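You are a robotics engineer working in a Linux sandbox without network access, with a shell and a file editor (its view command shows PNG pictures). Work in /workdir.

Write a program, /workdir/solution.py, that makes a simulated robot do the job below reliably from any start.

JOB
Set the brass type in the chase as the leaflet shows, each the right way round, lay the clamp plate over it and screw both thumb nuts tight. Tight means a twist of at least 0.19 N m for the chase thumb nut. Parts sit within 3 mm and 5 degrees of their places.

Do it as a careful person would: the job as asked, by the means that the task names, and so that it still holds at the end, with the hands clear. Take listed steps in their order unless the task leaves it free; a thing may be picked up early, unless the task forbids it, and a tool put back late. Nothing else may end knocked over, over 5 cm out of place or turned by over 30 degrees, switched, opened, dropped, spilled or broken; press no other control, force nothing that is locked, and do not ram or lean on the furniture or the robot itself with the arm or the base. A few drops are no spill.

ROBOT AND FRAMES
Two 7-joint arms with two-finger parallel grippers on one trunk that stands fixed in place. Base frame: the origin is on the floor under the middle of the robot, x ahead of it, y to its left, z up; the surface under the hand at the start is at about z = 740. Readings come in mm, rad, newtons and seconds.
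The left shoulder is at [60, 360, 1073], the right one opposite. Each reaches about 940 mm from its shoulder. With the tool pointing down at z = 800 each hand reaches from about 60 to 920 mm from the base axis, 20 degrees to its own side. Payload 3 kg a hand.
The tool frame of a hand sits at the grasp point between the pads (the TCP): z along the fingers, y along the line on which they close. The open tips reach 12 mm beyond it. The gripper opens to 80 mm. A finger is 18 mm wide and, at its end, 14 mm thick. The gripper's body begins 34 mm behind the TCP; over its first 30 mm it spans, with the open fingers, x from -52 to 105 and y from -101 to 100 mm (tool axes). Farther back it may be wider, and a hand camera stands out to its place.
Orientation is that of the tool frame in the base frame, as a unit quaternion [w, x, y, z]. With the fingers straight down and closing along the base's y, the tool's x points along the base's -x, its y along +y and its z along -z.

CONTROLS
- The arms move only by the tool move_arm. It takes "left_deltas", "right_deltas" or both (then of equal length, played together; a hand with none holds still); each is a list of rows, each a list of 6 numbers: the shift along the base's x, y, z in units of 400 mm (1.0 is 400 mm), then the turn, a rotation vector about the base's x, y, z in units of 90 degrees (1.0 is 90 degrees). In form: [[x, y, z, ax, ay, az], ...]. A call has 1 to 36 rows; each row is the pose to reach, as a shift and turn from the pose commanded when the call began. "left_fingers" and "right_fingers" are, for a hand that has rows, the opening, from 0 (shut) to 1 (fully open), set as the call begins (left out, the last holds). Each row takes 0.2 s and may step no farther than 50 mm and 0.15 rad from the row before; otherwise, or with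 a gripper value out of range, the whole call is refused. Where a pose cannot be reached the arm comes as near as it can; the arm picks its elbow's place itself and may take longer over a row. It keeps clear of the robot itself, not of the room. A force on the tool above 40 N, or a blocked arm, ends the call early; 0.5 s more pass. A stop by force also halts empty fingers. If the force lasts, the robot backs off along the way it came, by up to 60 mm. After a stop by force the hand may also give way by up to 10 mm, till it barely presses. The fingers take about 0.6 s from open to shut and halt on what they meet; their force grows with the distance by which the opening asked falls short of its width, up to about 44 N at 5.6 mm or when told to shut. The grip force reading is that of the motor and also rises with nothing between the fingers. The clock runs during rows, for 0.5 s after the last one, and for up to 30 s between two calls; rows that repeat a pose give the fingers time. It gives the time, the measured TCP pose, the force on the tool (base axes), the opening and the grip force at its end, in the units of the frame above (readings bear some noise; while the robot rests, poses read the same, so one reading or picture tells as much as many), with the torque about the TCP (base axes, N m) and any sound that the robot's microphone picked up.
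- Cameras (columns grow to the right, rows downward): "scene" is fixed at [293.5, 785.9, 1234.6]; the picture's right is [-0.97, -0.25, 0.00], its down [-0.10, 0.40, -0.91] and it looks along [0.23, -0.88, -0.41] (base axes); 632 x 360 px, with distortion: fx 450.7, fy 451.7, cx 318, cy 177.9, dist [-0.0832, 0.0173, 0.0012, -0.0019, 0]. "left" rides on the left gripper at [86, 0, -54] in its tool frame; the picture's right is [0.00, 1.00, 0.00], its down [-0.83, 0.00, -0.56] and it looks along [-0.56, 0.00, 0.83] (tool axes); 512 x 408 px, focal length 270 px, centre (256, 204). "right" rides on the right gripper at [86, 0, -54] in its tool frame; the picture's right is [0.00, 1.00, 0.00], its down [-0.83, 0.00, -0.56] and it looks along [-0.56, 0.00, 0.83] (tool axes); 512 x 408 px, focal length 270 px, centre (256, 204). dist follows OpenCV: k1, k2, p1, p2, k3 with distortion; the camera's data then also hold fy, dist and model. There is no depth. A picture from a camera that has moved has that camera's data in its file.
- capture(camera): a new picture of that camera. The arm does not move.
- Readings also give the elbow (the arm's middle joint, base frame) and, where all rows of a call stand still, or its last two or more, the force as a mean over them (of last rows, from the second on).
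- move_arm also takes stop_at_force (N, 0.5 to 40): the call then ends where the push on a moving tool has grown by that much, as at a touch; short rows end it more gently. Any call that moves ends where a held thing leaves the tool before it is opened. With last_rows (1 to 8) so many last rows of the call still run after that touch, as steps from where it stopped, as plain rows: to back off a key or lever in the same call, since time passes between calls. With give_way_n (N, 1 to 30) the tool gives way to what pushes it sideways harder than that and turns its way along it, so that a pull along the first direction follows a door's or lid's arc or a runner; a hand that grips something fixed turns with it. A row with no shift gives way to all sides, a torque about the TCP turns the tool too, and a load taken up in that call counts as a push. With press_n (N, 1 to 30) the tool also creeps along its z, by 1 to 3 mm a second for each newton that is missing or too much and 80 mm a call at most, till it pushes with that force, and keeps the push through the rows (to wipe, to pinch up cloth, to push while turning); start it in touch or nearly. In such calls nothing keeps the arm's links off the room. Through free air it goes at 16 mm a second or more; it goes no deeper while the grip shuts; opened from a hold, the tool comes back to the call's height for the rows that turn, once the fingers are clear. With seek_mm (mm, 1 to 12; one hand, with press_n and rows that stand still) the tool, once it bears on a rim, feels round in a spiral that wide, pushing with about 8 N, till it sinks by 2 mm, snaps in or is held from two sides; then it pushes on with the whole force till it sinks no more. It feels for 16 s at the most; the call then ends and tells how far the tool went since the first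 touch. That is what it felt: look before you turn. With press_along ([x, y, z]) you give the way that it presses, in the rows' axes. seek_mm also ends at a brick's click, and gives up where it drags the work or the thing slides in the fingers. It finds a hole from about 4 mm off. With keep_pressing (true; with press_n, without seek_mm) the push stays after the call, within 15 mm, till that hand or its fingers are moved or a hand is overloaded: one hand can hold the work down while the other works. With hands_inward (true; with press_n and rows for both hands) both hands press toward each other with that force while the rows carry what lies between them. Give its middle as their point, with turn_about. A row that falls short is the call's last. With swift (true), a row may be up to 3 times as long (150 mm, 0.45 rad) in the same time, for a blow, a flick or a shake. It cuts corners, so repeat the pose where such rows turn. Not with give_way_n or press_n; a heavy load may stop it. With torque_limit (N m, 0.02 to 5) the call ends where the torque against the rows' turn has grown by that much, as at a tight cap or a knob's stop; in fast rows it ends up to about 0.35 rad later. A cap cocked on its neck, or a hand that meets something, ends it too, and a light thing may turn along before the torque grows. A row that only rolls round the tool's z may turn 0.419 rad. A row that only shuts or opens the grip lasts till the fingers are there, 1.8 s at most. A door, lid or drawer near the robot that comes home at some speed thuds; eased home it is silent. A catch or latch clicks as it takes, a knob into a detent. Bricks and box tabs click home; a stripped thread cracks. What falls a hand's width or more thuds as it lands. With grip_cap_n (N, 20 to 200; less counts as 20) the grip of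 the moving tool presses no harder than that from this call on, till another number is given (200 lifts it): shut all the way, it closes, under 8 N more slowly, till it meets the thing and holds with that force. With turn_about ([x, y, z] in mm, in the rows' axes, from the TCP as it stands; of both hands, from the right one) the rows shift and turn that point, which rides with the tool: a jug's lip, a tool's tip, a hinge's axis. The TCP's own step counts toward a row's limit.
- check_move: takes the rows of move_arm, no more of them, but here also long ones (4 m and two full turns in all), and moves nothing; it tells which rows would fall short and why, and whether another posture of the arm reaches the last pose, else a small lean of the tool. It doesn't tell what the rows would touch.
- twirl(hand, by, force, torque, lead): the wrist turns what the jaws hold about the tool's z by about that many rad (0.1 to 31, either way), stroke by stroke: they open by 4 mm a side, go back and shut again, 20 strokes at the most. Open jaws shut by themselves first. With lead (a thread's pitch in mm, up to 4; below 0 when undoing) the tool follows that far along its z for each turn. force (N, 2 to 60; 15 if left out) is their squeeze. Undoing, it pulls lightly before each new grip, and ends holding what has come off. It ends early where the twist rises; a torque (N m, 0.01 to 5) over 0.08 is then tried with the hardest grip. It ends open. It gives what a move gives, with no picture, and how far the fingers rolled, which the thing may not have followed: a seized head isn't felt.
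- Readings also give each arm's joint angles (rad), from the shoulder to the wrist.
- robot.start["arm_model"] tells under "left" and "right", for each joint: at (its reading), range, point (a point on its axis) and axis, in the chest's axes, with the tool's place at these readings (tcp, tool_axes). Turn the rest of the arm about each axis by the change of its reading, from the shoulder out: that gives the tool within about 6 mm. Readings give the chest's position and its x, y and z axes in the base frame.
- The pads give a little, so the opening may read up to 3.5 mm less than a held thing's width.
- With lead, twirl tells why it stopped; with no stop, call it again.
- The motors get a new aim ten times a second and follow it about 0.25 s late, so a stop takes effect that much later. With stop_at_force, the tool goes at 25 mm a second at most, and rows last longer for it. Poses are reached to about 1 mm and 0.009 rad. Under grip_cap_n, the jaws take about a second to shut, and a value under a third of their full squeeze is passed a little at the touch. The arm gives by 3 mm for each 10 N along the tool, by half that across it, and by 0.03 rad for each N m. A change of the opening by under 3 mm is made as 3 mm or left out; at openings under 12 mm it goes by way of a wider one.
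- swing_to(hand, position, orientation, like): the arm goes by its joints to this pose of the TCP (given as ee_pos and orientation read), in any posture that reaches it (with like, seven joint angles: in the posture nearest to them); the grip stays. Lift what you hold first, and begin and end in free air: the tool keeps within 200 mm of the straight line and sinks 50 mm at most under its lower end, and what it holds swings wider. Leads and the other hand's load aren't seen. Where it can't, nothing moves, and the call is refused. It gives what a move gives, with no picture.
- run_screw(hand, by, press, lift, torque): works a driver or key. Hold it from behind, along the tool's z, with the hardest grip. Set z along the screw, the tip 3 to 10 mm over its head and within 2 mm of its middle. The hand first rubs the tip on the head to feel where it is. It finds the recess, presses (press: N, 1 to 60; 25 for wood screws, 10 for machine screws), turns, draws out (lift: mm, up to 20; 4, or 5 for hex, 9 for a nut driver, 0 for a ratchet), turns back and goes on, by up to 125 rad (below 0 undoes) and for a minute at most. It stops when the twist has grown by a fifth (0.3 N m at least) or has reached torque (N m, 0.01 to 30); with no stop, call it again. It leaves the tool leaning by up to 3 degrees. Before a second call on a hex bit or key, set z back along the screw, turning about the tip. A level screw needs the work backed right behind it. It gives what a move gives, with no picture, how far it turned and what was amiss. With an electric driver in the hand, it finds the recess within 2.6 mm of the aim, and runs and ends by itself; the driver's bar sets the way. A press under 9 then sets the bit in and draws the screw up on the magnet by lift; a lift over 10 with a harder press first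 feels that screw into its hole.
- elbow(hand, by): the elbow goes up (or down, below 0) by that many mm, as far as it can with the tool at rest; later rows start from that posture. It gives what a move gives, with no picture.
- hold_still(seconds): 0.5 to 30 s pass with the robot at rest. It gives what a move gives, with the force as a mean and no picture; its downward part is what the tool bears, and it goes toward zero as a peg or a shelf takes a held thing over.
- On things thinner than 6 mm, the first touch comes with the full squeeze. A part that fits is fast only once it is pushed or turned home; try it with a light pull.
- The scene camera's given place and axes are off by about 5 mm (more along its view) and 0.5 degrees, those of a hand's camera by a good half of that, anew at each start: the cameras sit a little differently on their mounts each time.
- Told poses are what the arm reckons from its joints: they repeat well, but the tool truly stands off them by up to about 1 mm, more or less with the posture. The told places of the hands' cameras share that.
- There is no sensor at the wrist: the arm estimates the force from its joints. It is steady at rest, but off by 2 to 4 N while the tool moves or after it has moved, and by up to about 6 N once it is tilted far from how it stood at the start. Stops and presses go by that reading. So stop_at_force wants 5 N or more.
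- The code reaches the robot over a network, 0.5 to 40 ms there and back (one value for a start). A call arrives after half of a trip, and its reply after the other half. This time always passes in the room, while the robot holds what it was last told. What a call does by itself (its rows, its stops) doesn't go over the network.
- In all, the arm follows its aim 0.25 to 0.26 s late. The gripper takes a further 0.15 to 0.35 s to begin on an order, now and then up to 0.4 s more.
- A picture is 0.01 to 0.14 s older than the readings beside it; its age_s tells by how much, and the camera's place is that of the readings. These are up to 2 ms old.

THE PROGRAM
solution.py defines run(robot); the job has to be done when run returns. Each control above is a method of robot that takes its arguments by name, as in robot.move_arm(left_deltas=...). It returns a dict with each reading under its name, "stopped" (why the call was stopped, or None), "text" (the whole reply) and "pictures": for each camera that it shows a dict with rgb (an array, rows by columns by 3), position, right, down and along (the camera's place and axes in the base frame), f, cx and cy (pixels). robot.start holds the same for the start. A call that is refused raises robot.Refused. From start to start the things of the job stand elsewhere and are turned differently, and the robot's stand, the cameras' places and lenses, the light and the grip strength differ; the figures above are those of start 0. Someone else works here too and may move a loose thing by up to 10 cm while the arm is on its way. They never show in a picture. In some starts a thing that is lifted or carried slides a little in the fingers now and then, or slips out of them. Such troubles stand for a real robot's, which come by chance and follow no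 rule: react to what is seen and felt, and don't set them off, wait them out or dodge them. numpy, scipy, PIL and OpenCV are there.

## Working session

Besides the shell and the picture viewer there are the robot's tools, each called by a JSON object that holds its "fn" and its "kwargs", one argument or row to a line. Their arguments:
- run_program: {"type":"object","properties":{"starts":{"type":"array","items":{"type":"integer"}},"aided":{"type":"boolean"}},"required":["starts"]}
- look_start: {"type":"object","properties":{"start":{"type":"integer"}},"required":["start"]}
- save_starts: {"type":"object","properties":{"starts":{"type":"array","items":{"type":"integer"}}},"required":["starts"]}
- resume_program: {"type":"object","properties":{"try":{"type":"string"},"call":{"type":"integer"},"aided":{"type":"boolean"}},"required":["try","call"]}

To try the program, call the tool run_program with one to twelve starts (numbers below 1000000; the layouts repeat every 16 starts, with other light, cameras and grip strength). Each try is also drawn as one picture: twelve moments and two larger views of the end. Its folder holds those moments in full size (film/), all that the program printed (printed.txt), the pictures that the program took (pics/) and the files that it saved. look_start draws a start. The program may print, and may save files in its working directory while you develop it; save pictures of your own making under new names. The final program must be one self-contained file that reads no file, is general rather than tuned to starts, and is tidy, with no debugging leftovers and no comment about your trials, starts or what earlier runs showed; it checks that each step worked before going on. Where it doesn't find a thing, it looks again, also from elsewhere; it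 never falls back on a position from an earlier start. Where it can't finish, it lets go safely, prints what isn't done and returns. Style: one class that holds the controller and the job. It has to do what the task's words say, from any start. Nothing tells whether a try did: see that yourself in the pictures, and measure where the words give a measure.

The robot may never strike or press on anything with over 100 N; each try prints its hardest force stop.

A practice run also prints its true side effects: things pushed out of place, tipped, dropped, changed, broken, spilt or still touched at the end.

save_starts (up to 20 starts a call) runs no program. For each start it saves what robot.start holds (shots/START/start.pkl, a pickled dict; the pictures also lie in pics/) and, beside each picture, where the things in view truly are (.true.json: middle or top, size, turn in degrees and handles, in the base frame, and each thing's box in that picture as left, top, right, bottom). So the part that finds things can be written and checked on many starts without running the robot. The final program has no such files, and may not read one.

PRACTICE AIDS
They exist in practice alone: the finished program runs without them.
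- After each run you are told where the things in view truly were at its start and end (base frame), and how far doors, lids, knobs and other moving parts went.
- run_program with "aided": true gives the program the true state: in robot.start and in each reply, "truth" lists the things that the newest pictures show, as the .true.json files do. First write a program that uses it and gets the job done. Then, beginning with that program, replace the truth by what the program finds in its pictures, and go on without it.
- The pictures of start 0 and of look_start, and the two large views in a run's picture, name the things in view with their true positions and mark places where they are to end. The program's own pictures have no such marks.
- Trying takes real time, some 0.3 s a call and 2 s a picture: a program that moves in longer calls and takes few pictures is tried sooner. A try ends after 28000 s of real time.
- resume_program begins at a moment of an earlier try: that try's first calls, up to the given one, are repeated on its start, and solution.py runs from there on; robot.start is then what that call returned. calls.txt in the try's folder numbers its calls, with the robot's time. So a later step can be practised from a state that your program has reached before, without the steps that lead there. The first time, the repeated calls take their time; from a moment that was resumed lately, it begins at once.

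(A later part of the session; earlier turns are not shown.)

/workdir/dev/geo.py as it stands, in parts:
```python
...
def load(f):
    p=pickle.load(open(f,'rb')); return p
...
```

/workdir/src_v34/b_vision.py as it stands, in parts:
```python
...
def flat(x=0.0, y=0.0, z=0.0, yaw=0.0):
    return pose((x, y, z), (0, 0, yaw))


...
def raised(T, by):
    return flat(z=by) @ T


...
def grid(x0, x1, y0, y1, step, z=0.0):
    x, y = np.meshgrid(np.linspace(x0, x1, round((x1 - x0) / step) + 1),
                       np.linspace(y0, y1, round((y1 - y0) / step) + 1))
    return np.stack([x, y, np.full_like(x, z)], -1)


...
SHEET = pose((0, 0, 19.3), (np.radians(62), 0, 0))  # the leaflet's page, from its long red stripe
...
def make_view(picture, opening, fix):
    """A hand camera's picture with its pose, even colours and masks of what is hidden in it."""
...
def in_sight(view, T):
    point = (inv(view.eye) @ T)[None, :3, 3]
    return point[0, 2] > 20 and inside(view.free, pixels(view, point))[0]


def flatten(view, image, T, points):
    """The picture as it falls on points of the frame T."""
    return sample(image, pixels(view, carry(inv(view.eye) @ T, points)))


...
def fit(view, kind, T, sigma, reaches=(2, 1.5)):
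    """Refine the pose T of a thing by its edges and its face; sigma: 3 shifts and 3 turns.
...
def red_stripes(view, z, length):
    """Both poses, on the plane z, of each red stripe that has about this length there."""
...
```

```bash
cd /workdir && ls runs/034_start100 runs/034_start100/pics | head -20; tail -32 runs/034_start101/calls.txt | cut -c1-260; for s in 100 101 102 103 104 105 106 107; do echo $s $(grep -c twirl runs/034_start$s/calls.txt) $(grep -c "rose to the torque" runs/034_start$s/calls.txt); done
```

```text
runs/034_start100:
calls.txt
film
film.png
pics
printed.txt
solution.py

runs/034_start100/pics:
000_left.json
000_left.png
000_right.json
000_right.png
000_scene.json
000_scene.png
001_right.json
001_right.png
004_left.json
004_left.png
009_left.json
370 922.1 s move_arm
371 929.3 s twirl
372 932.1 s move_arm
373 939.4 s twirl
374 942.2 s move_arm
375 949.3 s twirl
376 952.3 s move_arm
377 959.5 s twirl
378 962.2 s move_arm
379 969.4 s twirl
380 972.3 s move_arm
381 979.8 s twirl
382 982.5 s move_arm
383 995.6 s twirl
384 996.7 s move_arm
385 1009.5 s twirl
386 1010.6 s move_arm
387 1012.0 s move_arm
388 1014.7 s move_arm
389 1015.7 s move_arm
390 1018.6 s move_arm
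391 1020.1 s move_arm
392 1022.9 s move_arm
393 1024.0 s move_arm
394 1026.8 s move_arm
395 1028.1 s move_arm
396 1030.8 s move_arm
397 1032.0 s move_arm
398 1033.5 s move_arm
399 1033.6 s capture
400 1038.5 s move_arm
401 1039.4 s elbow
100 62 0
101 62 0
102 62 0
103 62 0
104 70 0
105 66 0
106 62 0
107 63 0
```

```bash
cd /workdir && python3 - <<'E'
import glob,cv2,numpy as np
ims=[]
for s in range(100,108):
    f=sorted(glob.glob(f'runs/034_start{s}/pics/*.png'))[-1]
    im=cv2.imread(f); cv2.putText(im,str(s),(8,24),0,0.8,(0,255,255),2); ims.append(im)
cv2.imwrite('dev/final_ends.png',np.vstack([np.hstack(ims[:4]),np.hstack(ims[4:])]))
E
```

```text
(no output)
```

View /workdir/dev/final_ends.png

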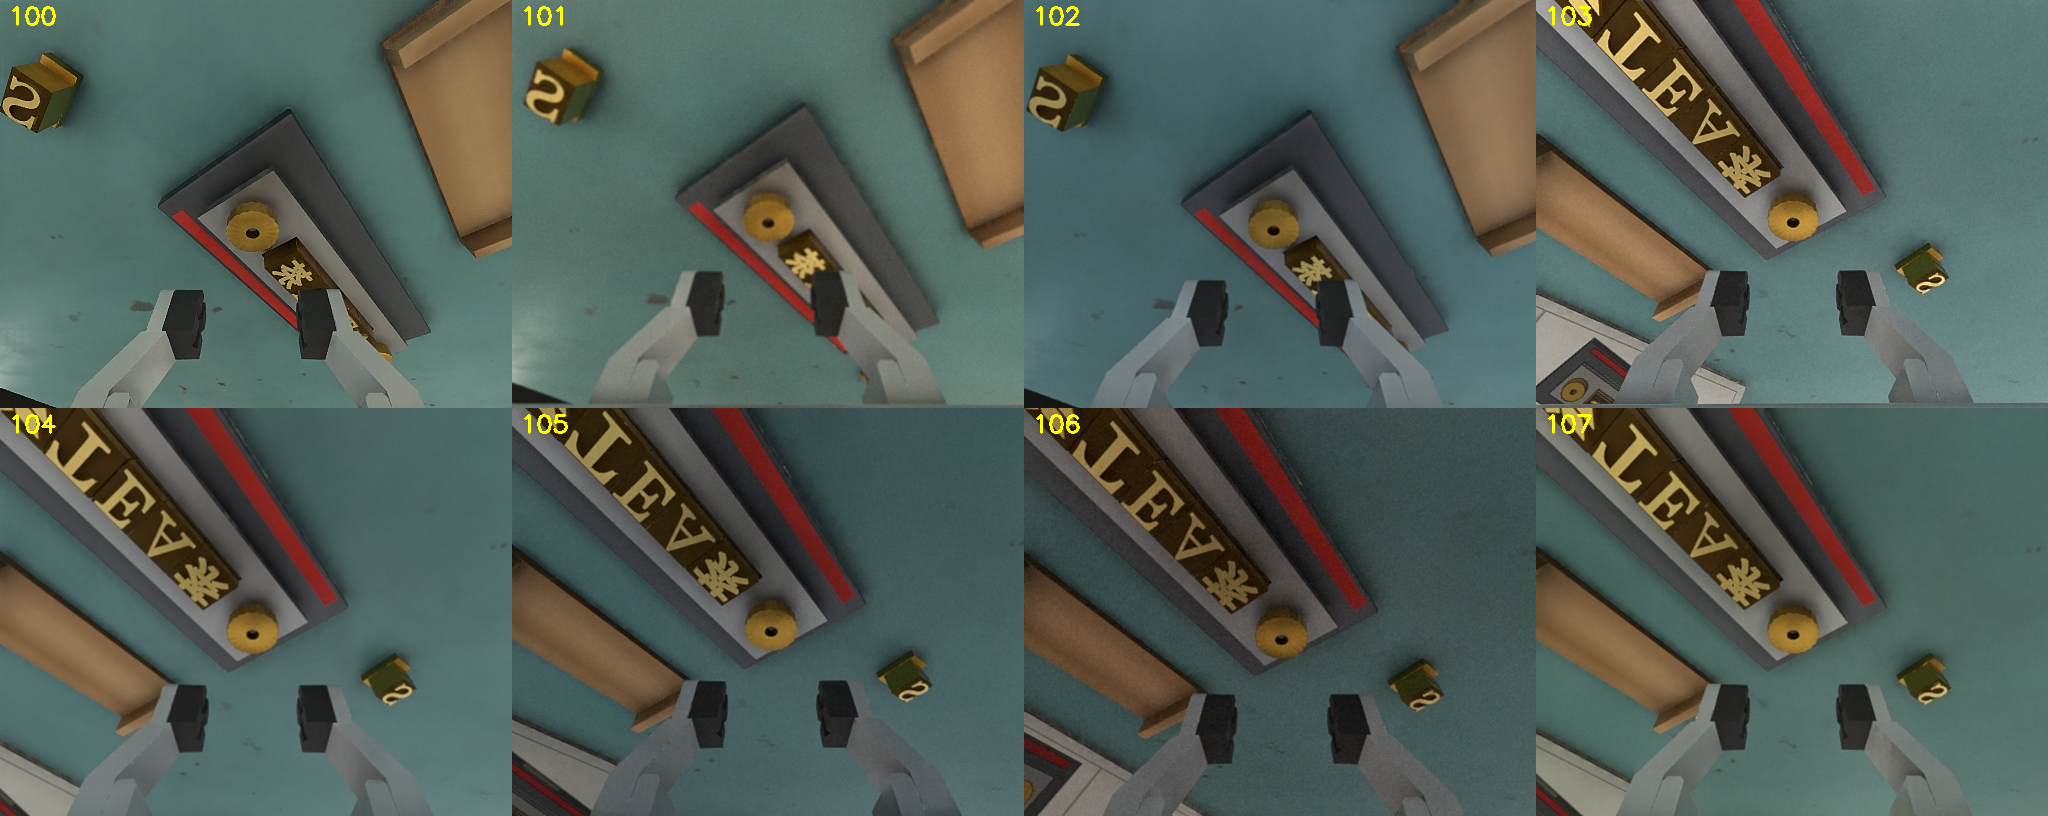

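```bash
cd /workdir && python3 - <<'E'
exec(open('/workdir/dev/lib.py').read())
import glob,json
def view_of(png):
    d=json.load(open(png[:-4]+'.json')); rgb=cv2.imread(png)[...,::-1].copy()
    return d,rgb
d,_=view_of(sorted(glob.glob('runs/034_start104/pics/*.png'))[-1]); print(d)
def mk(png):
    d,rgb=view_of(png)
    return make_view(dict(rgb=rgb,right=d['right'],down=d['down'],along=d['along'],position=d['position'],f=d['f'],cx=d['cx'],cy=d['cy']),80,np.eye(4))
files=[f for f in sorted(glob.glob('runs/034_start104/pics/*.png')) if 'scene' not in f]
v=mk(files[-1]); C=flat(590,50,740,-np.pi/2)
row=flatten(v,v.rgb,C,grid(-115,115,-50,50,0.25,33))[::-1]
# leaflet: best view
best=None
for f in files[:16]:
    w=mk(f)
    for stripe in red_stripes(w,740+SHEET[2,3],155):
        T,s=fit(w,'leaflet',raised(stripe,-SHEET[2,3]),(6,6,.5,0,0,.03),(10,6,3,2))
        if s>0.75 and in_sight(w,T@SHEET@flat(y=30)):
            dist=norm((T@SHEET@flat(y=40))[:3,3]-w.eye[:3,3])
            if best is None or dist<best[0]: best=(dist,w,T,f)
print(best[0],best[3])
_,w,T,_=best
leaf=flatten(w,w.rgb,T@SHEET,grid(-115,115,-18,100,0.25,0))[::-1]
cv2.imwrite('dev/final_vs_leaflet.png',np.clip(np.vstack([leaf,row])[...,::-1],0,255).astype(np.uint8))
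E
```

```text
{'position': [540.5, 58.4, 875.8], 'right': [-0.8041, 0.5945, 0.0013], 'down': [0.4933, 0.6661, 0.5594], 'along': [0.3317, 0.4505, -0.8289], 'f': 269.6, 'cx': 256.0, 'cy': 204.0, 'age_s': 0.031}
408.20455945150434 runs/034_start104/pics/014_left.png
```

View /workdir/dev/final_vs_leaflet.png

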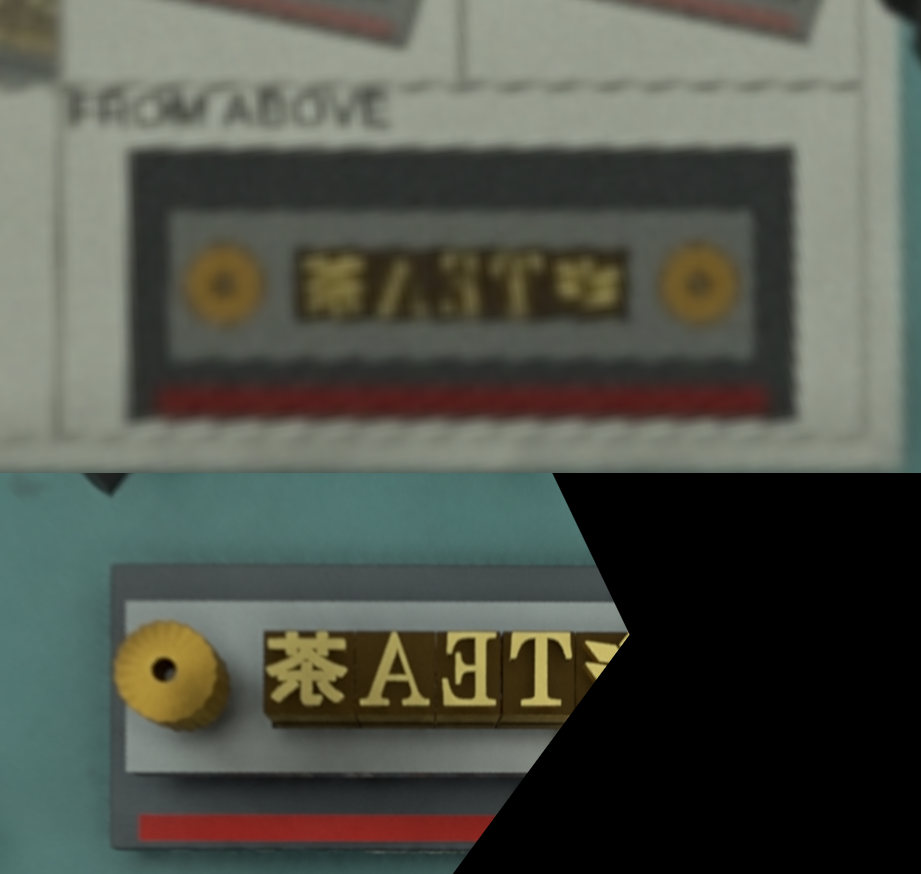

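{"fn": "run_program", "kwargs": {
  "starts": [108,109,110,111,112,113,114,115]
}}

```text
start 108: the program ran to its end; ended at 1020 s after 385 calls; force stops 0; side effects: none; picture: runs/035_start108/film.png
truly, at the start (base frame, mm): sprig die middle [738.0, -153.0, 752.0], turned 92.0 degrees; letter t type middle [521.0, 124.0, 752.0], turned -45.0 degrees; letter e type middle [544.0, -311.0, 752.0], turned -65.0 degrees; letter a type middle [556.0, 175.0, 752.0], turned -4.0 degrees; tea character type middle [739.0, 227.0, 752.0], turned 72.0 degrees; clamp plate middle [760.0, 40.0, 761.0], turned -90.0 degrees; chase thumb nut middle [748.0, -255.0, 745.0], turned -109.0 degrees; chase thumb nut middle [818.0, -286.0, 745.0], turned -77.0 degrees; letter s type middle [600.0, 180.0, 752.0], turned -76.0 degrees; letter n type middle [600.0, -180.0, 752.0], turned -94.0 degrees; type chase middle [640.0, 0.0, 754.0], turned -90.0 degrees; leaflet middle [961.0, -26.0, 873.0], turned -88.0 degrees
truly, at the end (base frame, mm): sprig die middle [639.0, -41.0, 762.0], turned -90.0 degrees; letter t type middle [640.0, -18.0, 762.0], turned -90.0 degrees; letter e type middle [640.0, 0.0, 762.0], turned -90.0 degrees; letter a type middle [640.0, 19.0, 762.0], turned -90.0 degrees; tea character type middle [640.0, 42.0, 762.0], turned -90.0 degrees; clamp plate middle [640.0, 0.0, 759.0], turned -90.0 degrees; chase thumb nut middle [639.0, -78.0, 768.0], turned -65.0 degrees; chase thumb nut middle [640.0, 78.0, 768.0], turned -22.0 degrees; letter n type middle [600.0, -180.0, 752.0], turned -94.0 degrees; letter s type middle [600.0, 180.0, 752.0], turned -76.0 degrees
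The type is set, the plate is on, both nuts are tight.

start 109: the program ran to its end; ended at 1029 s after 389 calls; force stops 0; side effects: none; picture: runs/035_start109/film.png
truly, at the start (base frame, mm): sprig die middle [475.0, 31.0, 752.0], turned -23.0 degrees; letter t type middle [408.0, 217.0, 752.0], turned 51.0 degrees; letter e type middle [503.0, -228.0, 752.0], turned -6.0 degrees; letter a type middle [707.0, 164.0, 752.0], turned 93.0 degrees; tea character type middle [685.0, 307.0, 752.0], turned 72.0 degrees; clamp plate middle [710.0, 40.0, 761.0], turned -90.0 degrees; chase thumb nut middle [735.0, -152.0, 745.0], turned -167.0 degrees; chase thumb nut middle [687.0, -229.0, 745.0], turned -66.0 degrees; letter s type middle [550.0, 180.0, 752.0], turned -76.0 degrees; letter n type middle [550.0, -180.0, 752.0], turned -94.0 degrees; type chase middle [590.0, 0.0, 754.0], turned -90.0 degrees; leaflet middle [911.0, -105.0, 873.0], turned -76.0 degrees
truly, at the end (base frame, mm): sprig die middle [590.0, -41.0, 762.0], turned -90.0 degrees; letter t type middle [590.0, -19.0, 762.0], turned -90.0 degrees; letter e type middle [590.0, -1.0, 762.0], turned -90.0 degrees; letter a type middle [590.0, 18.0, 762.0], turned -90.0 degrees; tea character type middle [590.0, 41.0, 762.0], turned -90.0 degrees; clamp plate middle [590.0, 0.0, 759.0], turned -90.0 degrees; chase thumb nut middle [590.0, -78.0, 768.0], turned -21.0 degrees; letter n type middle [550.0, -180.0, 752.0], turned -94.0 degrees
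The type is set, the plate is on, both nuts are tight.

start 110: the program ran to its end; ended at 1109 s after 424 calls; force stops 0; side effects: none; picture: runs/035_start110/film.png
truly, at the start (base frame, mm): sprig die middle [607.0, 93.0, 752.0], turned -150.0 degrees; letter t type middle [666.0, 307.0, 752.0], turned -166.0 degrees; letter e type middle [553.0, -331.0, 752.0], turned -155.0 degrees; letter a type middle [717.0, 209.0, 752.0], turned 138.0 degrees; tea character type middle [665.0, 229.0, 752.0], turned 121.0 degrees; clamp plate middle [810.0, 40.0, 761.0], turned -90.0 degrees; chase thumb nut middle [827.0, -177.0, 745.0], turned -37.0 degrees; chase thumb nut middle [594.0, -145.0, 745.0], turned -134.0 degrees; letter n type middle [650.0, -180.0, 752.0], turned -94.0 degrees; letter s type middle [650.0, 180.0, 752.0], turned -76.0 degrees; type chase middle [690.0, 0.0, 754.0], turned -90.0 degrees
truly, at the end (base frame, mm): sprig die middle [691.0, -41.0, 762.0], turned -90.0 degrees; letter t type middle [691.0, -19.0, 762.0], turned -90.0 degrees; letter e type middle [691.0, 0.0, 762.0], turned -90.0 degrees; letter a type middle [691.0, 19.0, 762.0], turned -90.0 degrees; tea character type middle [691.0, 41.0, 762.0], turned -90.0 degrees; clamp plate middle [691.0, 0.0, 759.0], turned -90.0 degrees; chase thumb nut middle [691.0, 78.0, 768.0], turned 38.0 degrees; chase thumb nut middle [691.0, -78.0, 768.0], turned -111.0 degrees; letter s type middle [650.0, 180.0, 752.0], turned -76.0 degrees; letter n type middle [650.0, -180.0, 752.0], turned -94.0 degrees
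The type is set, the plate is on, both nuts are tight.

start 111: the program ran to its end; ended at 1149 s after 479 calls; force stops 0; side effects: none; picture: runs/035_start111/film.png
truly, at the start (base frame, mm): sprig die middle [498.0, -188.0, 752.0], turned -49.0 degrees; letter t type middle [558.0, 256.0, 752.0], turned 117.0 degrees; letter e type middle [447.0, -201.0, 752.0], turned -90.0 degrees; letter a type middle [635.0, 176.0, 752.0], turned 112.0 degrees; tea character type middle [642.0, 267.0, 752.0], turned 2.0 degrees; clamp plate middle [710.0, 40.0, 761.0], turned -90.0 degrees; chase thumb nut middle [674.0, -159.0, 745.0], turned -36.0 degrees; chase thumb nut middle [645.0, -218.0, 745.0], turned 134.0 degrees; letter s type middle [550.0, 180.0, 752.0], turned -76.0 degrees; type chase middle [590.0, 0.0, 754.0], turned -90.0 degrees; letter n type middle [550.0, -180.0, 752.0], turned -94.0 degrees; leaflet middle [920.0, 84.0, 873.0], turned -103.0 degrees
truly, at the end (base frame, mm): sprig die middle [590.0, -41.0, 762.0], turned -89.0 degrees; letter t type middle [590.0, -19.0, 762.0], turned -90.0 degrees; letter e type middle [590.0, -1.0, 762.0], turned -90.0 degrees; letter a type middle [590.0, 19.0, 762.0], turned -90.0 degrees; tea character type middle [590.0, 41.0, 762.0], turned -90.0 degrees; clamp plate middle [589.0, -1.0, 759.0], turned -90.0 degrees; chase thumb nut middle [590.0, 78.0, 768.0], turned 6.0 degrees; chase thumb nut middle [589.0, -78.0, 768.0], turned -175.0 degrees; letter s type middle [550.0, 180.0, 752.0], turned -76.0 degrees; letter n type middle [550.0, -180.0, 752.0], turned -94.0 degrees
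At type T: the T is not where it was
At type tea: the tea slipped out of the fingers
At the left nut: the nut slipped out of the fingers
The type is set, the plate is on, both nuts are tight.

start 112: the program ran to its end; ended at 1097 s after 426 calls; force stops 0; side effects: none; picture: runs/035_start112/film.png
truly, at the start (base frame, mm): sprig die middle [535.0, -47.0, 752.0], turned 94.0 degrees; letter t type middle [629.0, 252.0, 752.0], turned -142.0 degrees; letter e type middle [452.0, -150.0, 752.0], turned -65.0 degrees; letter a type middle [556.0, 36.0, 752.0], turned -107.0 degrees; tea character type middle [731.0, 218.0, 752.0], turned 114.0 degrees; clamp plate middle [760.0, -10.0, 761.0], turned -90.0 degrees; chase thumb nut middle [746.0, -208.0, 745.0], turned 60.0 degrees; chase thumb nut middle [749.0, -289.0, 745.0], turned 138.0 degrees; letter n type middle [600.0, -230.0, 752.0], turned -94.0 degrees; letter s type middle [600.0, 130.0, 752.0], turned -76.0 degrees; type chase middle [640.0, -50.0, 754.0], turned -90.0 degrees; leaflet middle [931.0, -171.0, 873.0], turned -95.0 degrees
truly, at the end (base frame, mm): sprig die middle [641.0, -90.0, 762.0], turned -90.0 degrees; letter t type middle [641.0, -68.0, 762.0], turned -90.0 degrees; letter e type middle [641.0, -50.0, 762.0], turned -90.0 degrees; letter a type middle [641.0, -31.0, 762.0], turned -90.0 degrees; tea character type middle [641.0, -8.0, 762.0], turned -90.0 degrees; clamp plate middle [641.0, -49.0, 759.0], turned -90.0 degrees; chase thumb nut middle [640.0, 28.0, 768.0], turned 129.0 degrees; chase thumb nut middle [640.0, -128.0, 768.0], turned -144.0 degrees; letter n type middle [600.0, -230.0, 752.0], turned -94.0 degrees; letter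 s type middle [600.0, 130.0, 752.0], turned -76.0 degrees
The type is set, the plate is on, both nuts are tight.

start 113: the program ran to its end; ended at 1256 s after 473 calls; force stops 0; side effects: none; picture: runs/035_start113/film.png
truly, at the start (base frame, mm): sprig die middle [587.0, -245.0, 752.0], turned -54.0 degrees; letter t type middle [540.0, 386.0, 752.0], turned -71.0 degrees; letter e type middle [338.0, -56.0, 752.0], turned 95.0 degrees; letter a type middle [616.0, 259.0, 752.0], turned 53.0 degrees; tea character type middle [744.0, 397.0, 752.0], turned 116.0 degrees; clamp plate middle [710.0, 140.0, 761.0], turned -90.0 degrees; chase thumb nut middle [619.0, -52.0, 745.0], turned 160.0 degrees; chase thumb nut middle [616.0, -117.0, 745.0], turned -127.0 degrees; letter s type middle [550.0, 280.0, 752.0], turned -76.0 degrees; type chase middle [590.0, 100.0, 754.0], turned -90.0 degrees; letter n type middle [550.0, -80.0, 752.0], turned -94.0 degrees; leaflet middle [941.0, 152.0, 873.0], turned -99.0 degrees
truly, at the end (base frame, mm): sprig die middle [590.0, 58.0, 762.0], turned -90.0 degrees; letter t type middle [590.0, 81.0, 762.0], turned -90.0 degrees; letter e type middle [590.0, 99.0, 762.0], turned -90.0 degrees; letter a type middle [590.0, 118.0, 762.0], turned -90.0 degrees; tea character type middle [590.0, 140.0, 762.0], turned -90.0 degrees; clamp plate middle [590.0, 99.0, 759.0], turned -90.0 degrees; chase thumb nut middle [590.0, 177.0, 768.0], turned 154.0 degrees; chase thumb nut middle [589.0, 21.0, 768.0], turned -82.0 degrees; letter s type middle [550.0, 280.0, 752.0], turned -76.0 degrees
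The type is set, the plate is on, both nuts are tight.

start 114: the program ran to its end; ended at 1039 s after 416 calls; force stops 0; side effects: none; picture: runs/035_start114/film.png
truly, at the start (base frame, mm): sprig die middle [501.0, 111.0, 752.0], turned 163.0 degrees; letter t type middle [415.0, 164.0, 752.0], turned 104.0 degrees; letter e type middle [446.0, -140.0, 752.0], turned -99.0 degrees; letter a type middle [671.0, 210.0, 752.0], turned -150.0 degrees; tea character type middle [587.0, 358.0, 752.0], turned -34.0 degrees; clamp plate middle [710.0, 40.0, 761.0], turned -90.0 degrees; chase thumb nut middle [651.0, -157.0, 745.0], turned 82.0 degrees; chase thumb nut middle [697.0, -233.0, 745.0], turned -80.0 degrees; letter s type middle [550.0, 180.0, 752.0], turned -76.0 degrees; letter n type middle [550.0, -180.0, 752.0], turned -94.0 degrees; type chase middle [590.0, 0.0, 754.0], turned -90.0 degrees; leaflet middle [872.0, 56.0, 873.0], turned -90.0 degrees
truly, at the end (base frame, mm): sprig die middle [590.0, -41.0, 762.0], turned -90.0 degrees; letter t type middle [590.0, -18.0, 762.0], turned -90.0 degrees; letter e type middle [590.0, 0.0, 762.0], turned -90.0 degrees; letter a type middle [590.0, 19.0, 762.0], turned -90.0 degrees; tea character type middle [590.0, 42.0, 762.0], turned -90.0 degrees; clamp plate middle [590.0, 0.0, 759.0], turned -90.0 degrees; chase thumb nut middle [590.0, -78.0, 768.0], turned 130.0 degrees; chase thumb nut middle [590.0, 78.0, 768.0], turned -29.0 degrees; letter n type middle [550.0, -180.0, 752.0], turned -94.0 degrees; letter s type middle [550.0, 180.0, 752.0], turned -76.0 degrees
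At type sprig: the sprig is not where it was
The type is set, the plate is on, both nuts are tight.

start 115: the program ran to its end; ended at 1087 s after 438 calls; force stops 0; side effects: none; picture: runs/035_start115/film.png
truly, at the start (base frame, mm): sprig die middle [764.0, -101.0, 752.0], turned -56.0 degrees; letter t type middle [627.0, 433.0, 752.0], turned -156.0 degrees; letter e type middle [515.0, -55.0, 752.0], turned -26.0 degrees; letter a type middle [752.0, 331.0, 752.0], turned -68.0 degrees; tea character type middle [640.0, 369.0, 752.0], turned -178.0 degrees; clamp plate middle [760.0, 140.0, 761.0], turned -90.0 degrees; chase thumb nut middle [737.0, 22.0, 745.0], turned 92.0 degrees; chase thumb nut middle [552.0, -107.0, 745.0], turned 163.0 degrees; letter n type middle [600.0, -80.0, 752.0], turned -94.0 degrees; letter s type middle [600.0, 280.0, 752.0], turned -76.0 degrees; type chase middle [640.0, 100.0, 754.0], turned -90.0 degrees
truly, at the end (base frame, mm): sprig die middle [640.0, 59.0, 762.0], turned -90.0 degrees; letter t type middle [640.0, 81.0, 762.0], turned -90.0 degrees; letter e type middle [640.0, 99.0, 762.0], turned -90.0 degrees; letter a type middle [640.0, 118.0, 762.0], turned -90.0 degrees; tea character type middle [641.0, 141.0, 762.0], turned -90.0 degrees; clamp plate middle [640.0, 100.0, 759.0], turned -90.0 degrees; chase thumb nut middle [640.0, 178.0, 768.0], turned 65.0 degrees; chase thumb nut middle [639.0, 22.0, 768.0], turned -141.0 degrees; letter s type middle [600.0, 280.0, 752.0], turned -76.0 degrees
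The type is set, the plate is on, both nuts are tight.
```

```bash
cd /workdir && cmp solution.py runs/035_start115/solution.py && cmp solution.py runs/034_start100/solution.py && echo "same file as tried" && python3 - <<'E'
import glob,cv2,numpy as np
for d in sorted(glob.glob('runs/03[45]_start1??')):
    calls=[l.split() for l in open(d+'/calls.txt') if l[0].isdigit()]
    idx=[i for i,c in enumerate(calls) if c[-1]=='twirl']
    groups=np.split(idx,np.flatnonzero(np.diff(idx)>8)+1)
    print(d[-3:],[len(g) for g in groups], '| slips:',open(d+'/printed.txt').read().count('slipped'))
ims=[]
for s in range(108,116):
    f=sorted(glob.glob(f'runs/035_start{s}/pics/*.png'))[-1]
    im=cv2.imread(f); cv2.putText(im,str(s),(8,24),0,0.8,(0,255,255),2); ims.append(im)
cv2.imwrite('dev/final_ends2.png',np.vstack([np.hstack(ims[:4]),np.hstack(ims[4:])]))
E
```

```text
same file as tried
100 [31, 31] | slips: 3
101 [31, 31] | slips: 0
102 [31, 31] | slips: 4
103 [31, 31] | slips: 0
104 [38, 32] | slips: 0
105 [31, 35] | slips: 0
106 [31, 31] | slips: 1
107 [32, 31] | slips: 0
108 [31, 31] | slips: 0
109 [31, 31] | slips: 0
110 [33, 32] | slips: 0
111 [32, 31] | slips: 2
112 [31, 32] | slips: 0
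113 [36, 36] | slips: 0
114 [31, 31] | slips: 0
115 [32, 31] | slips: 0
```

View /workdir/dev/final_ends2.png

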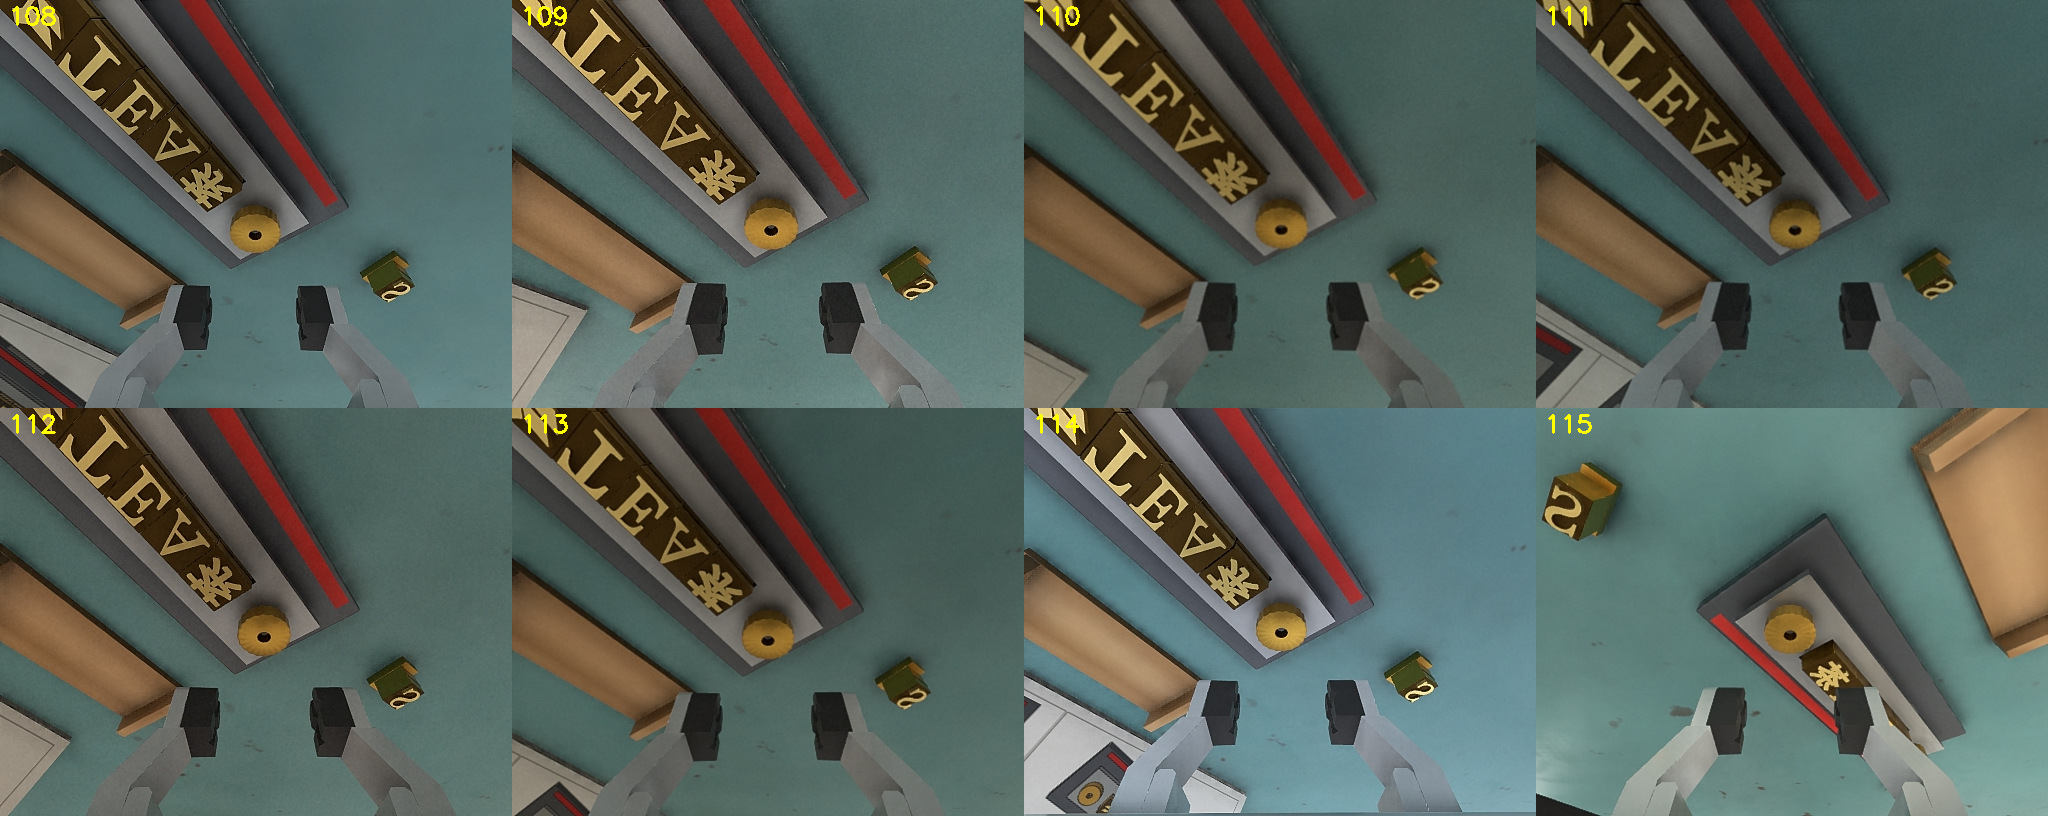

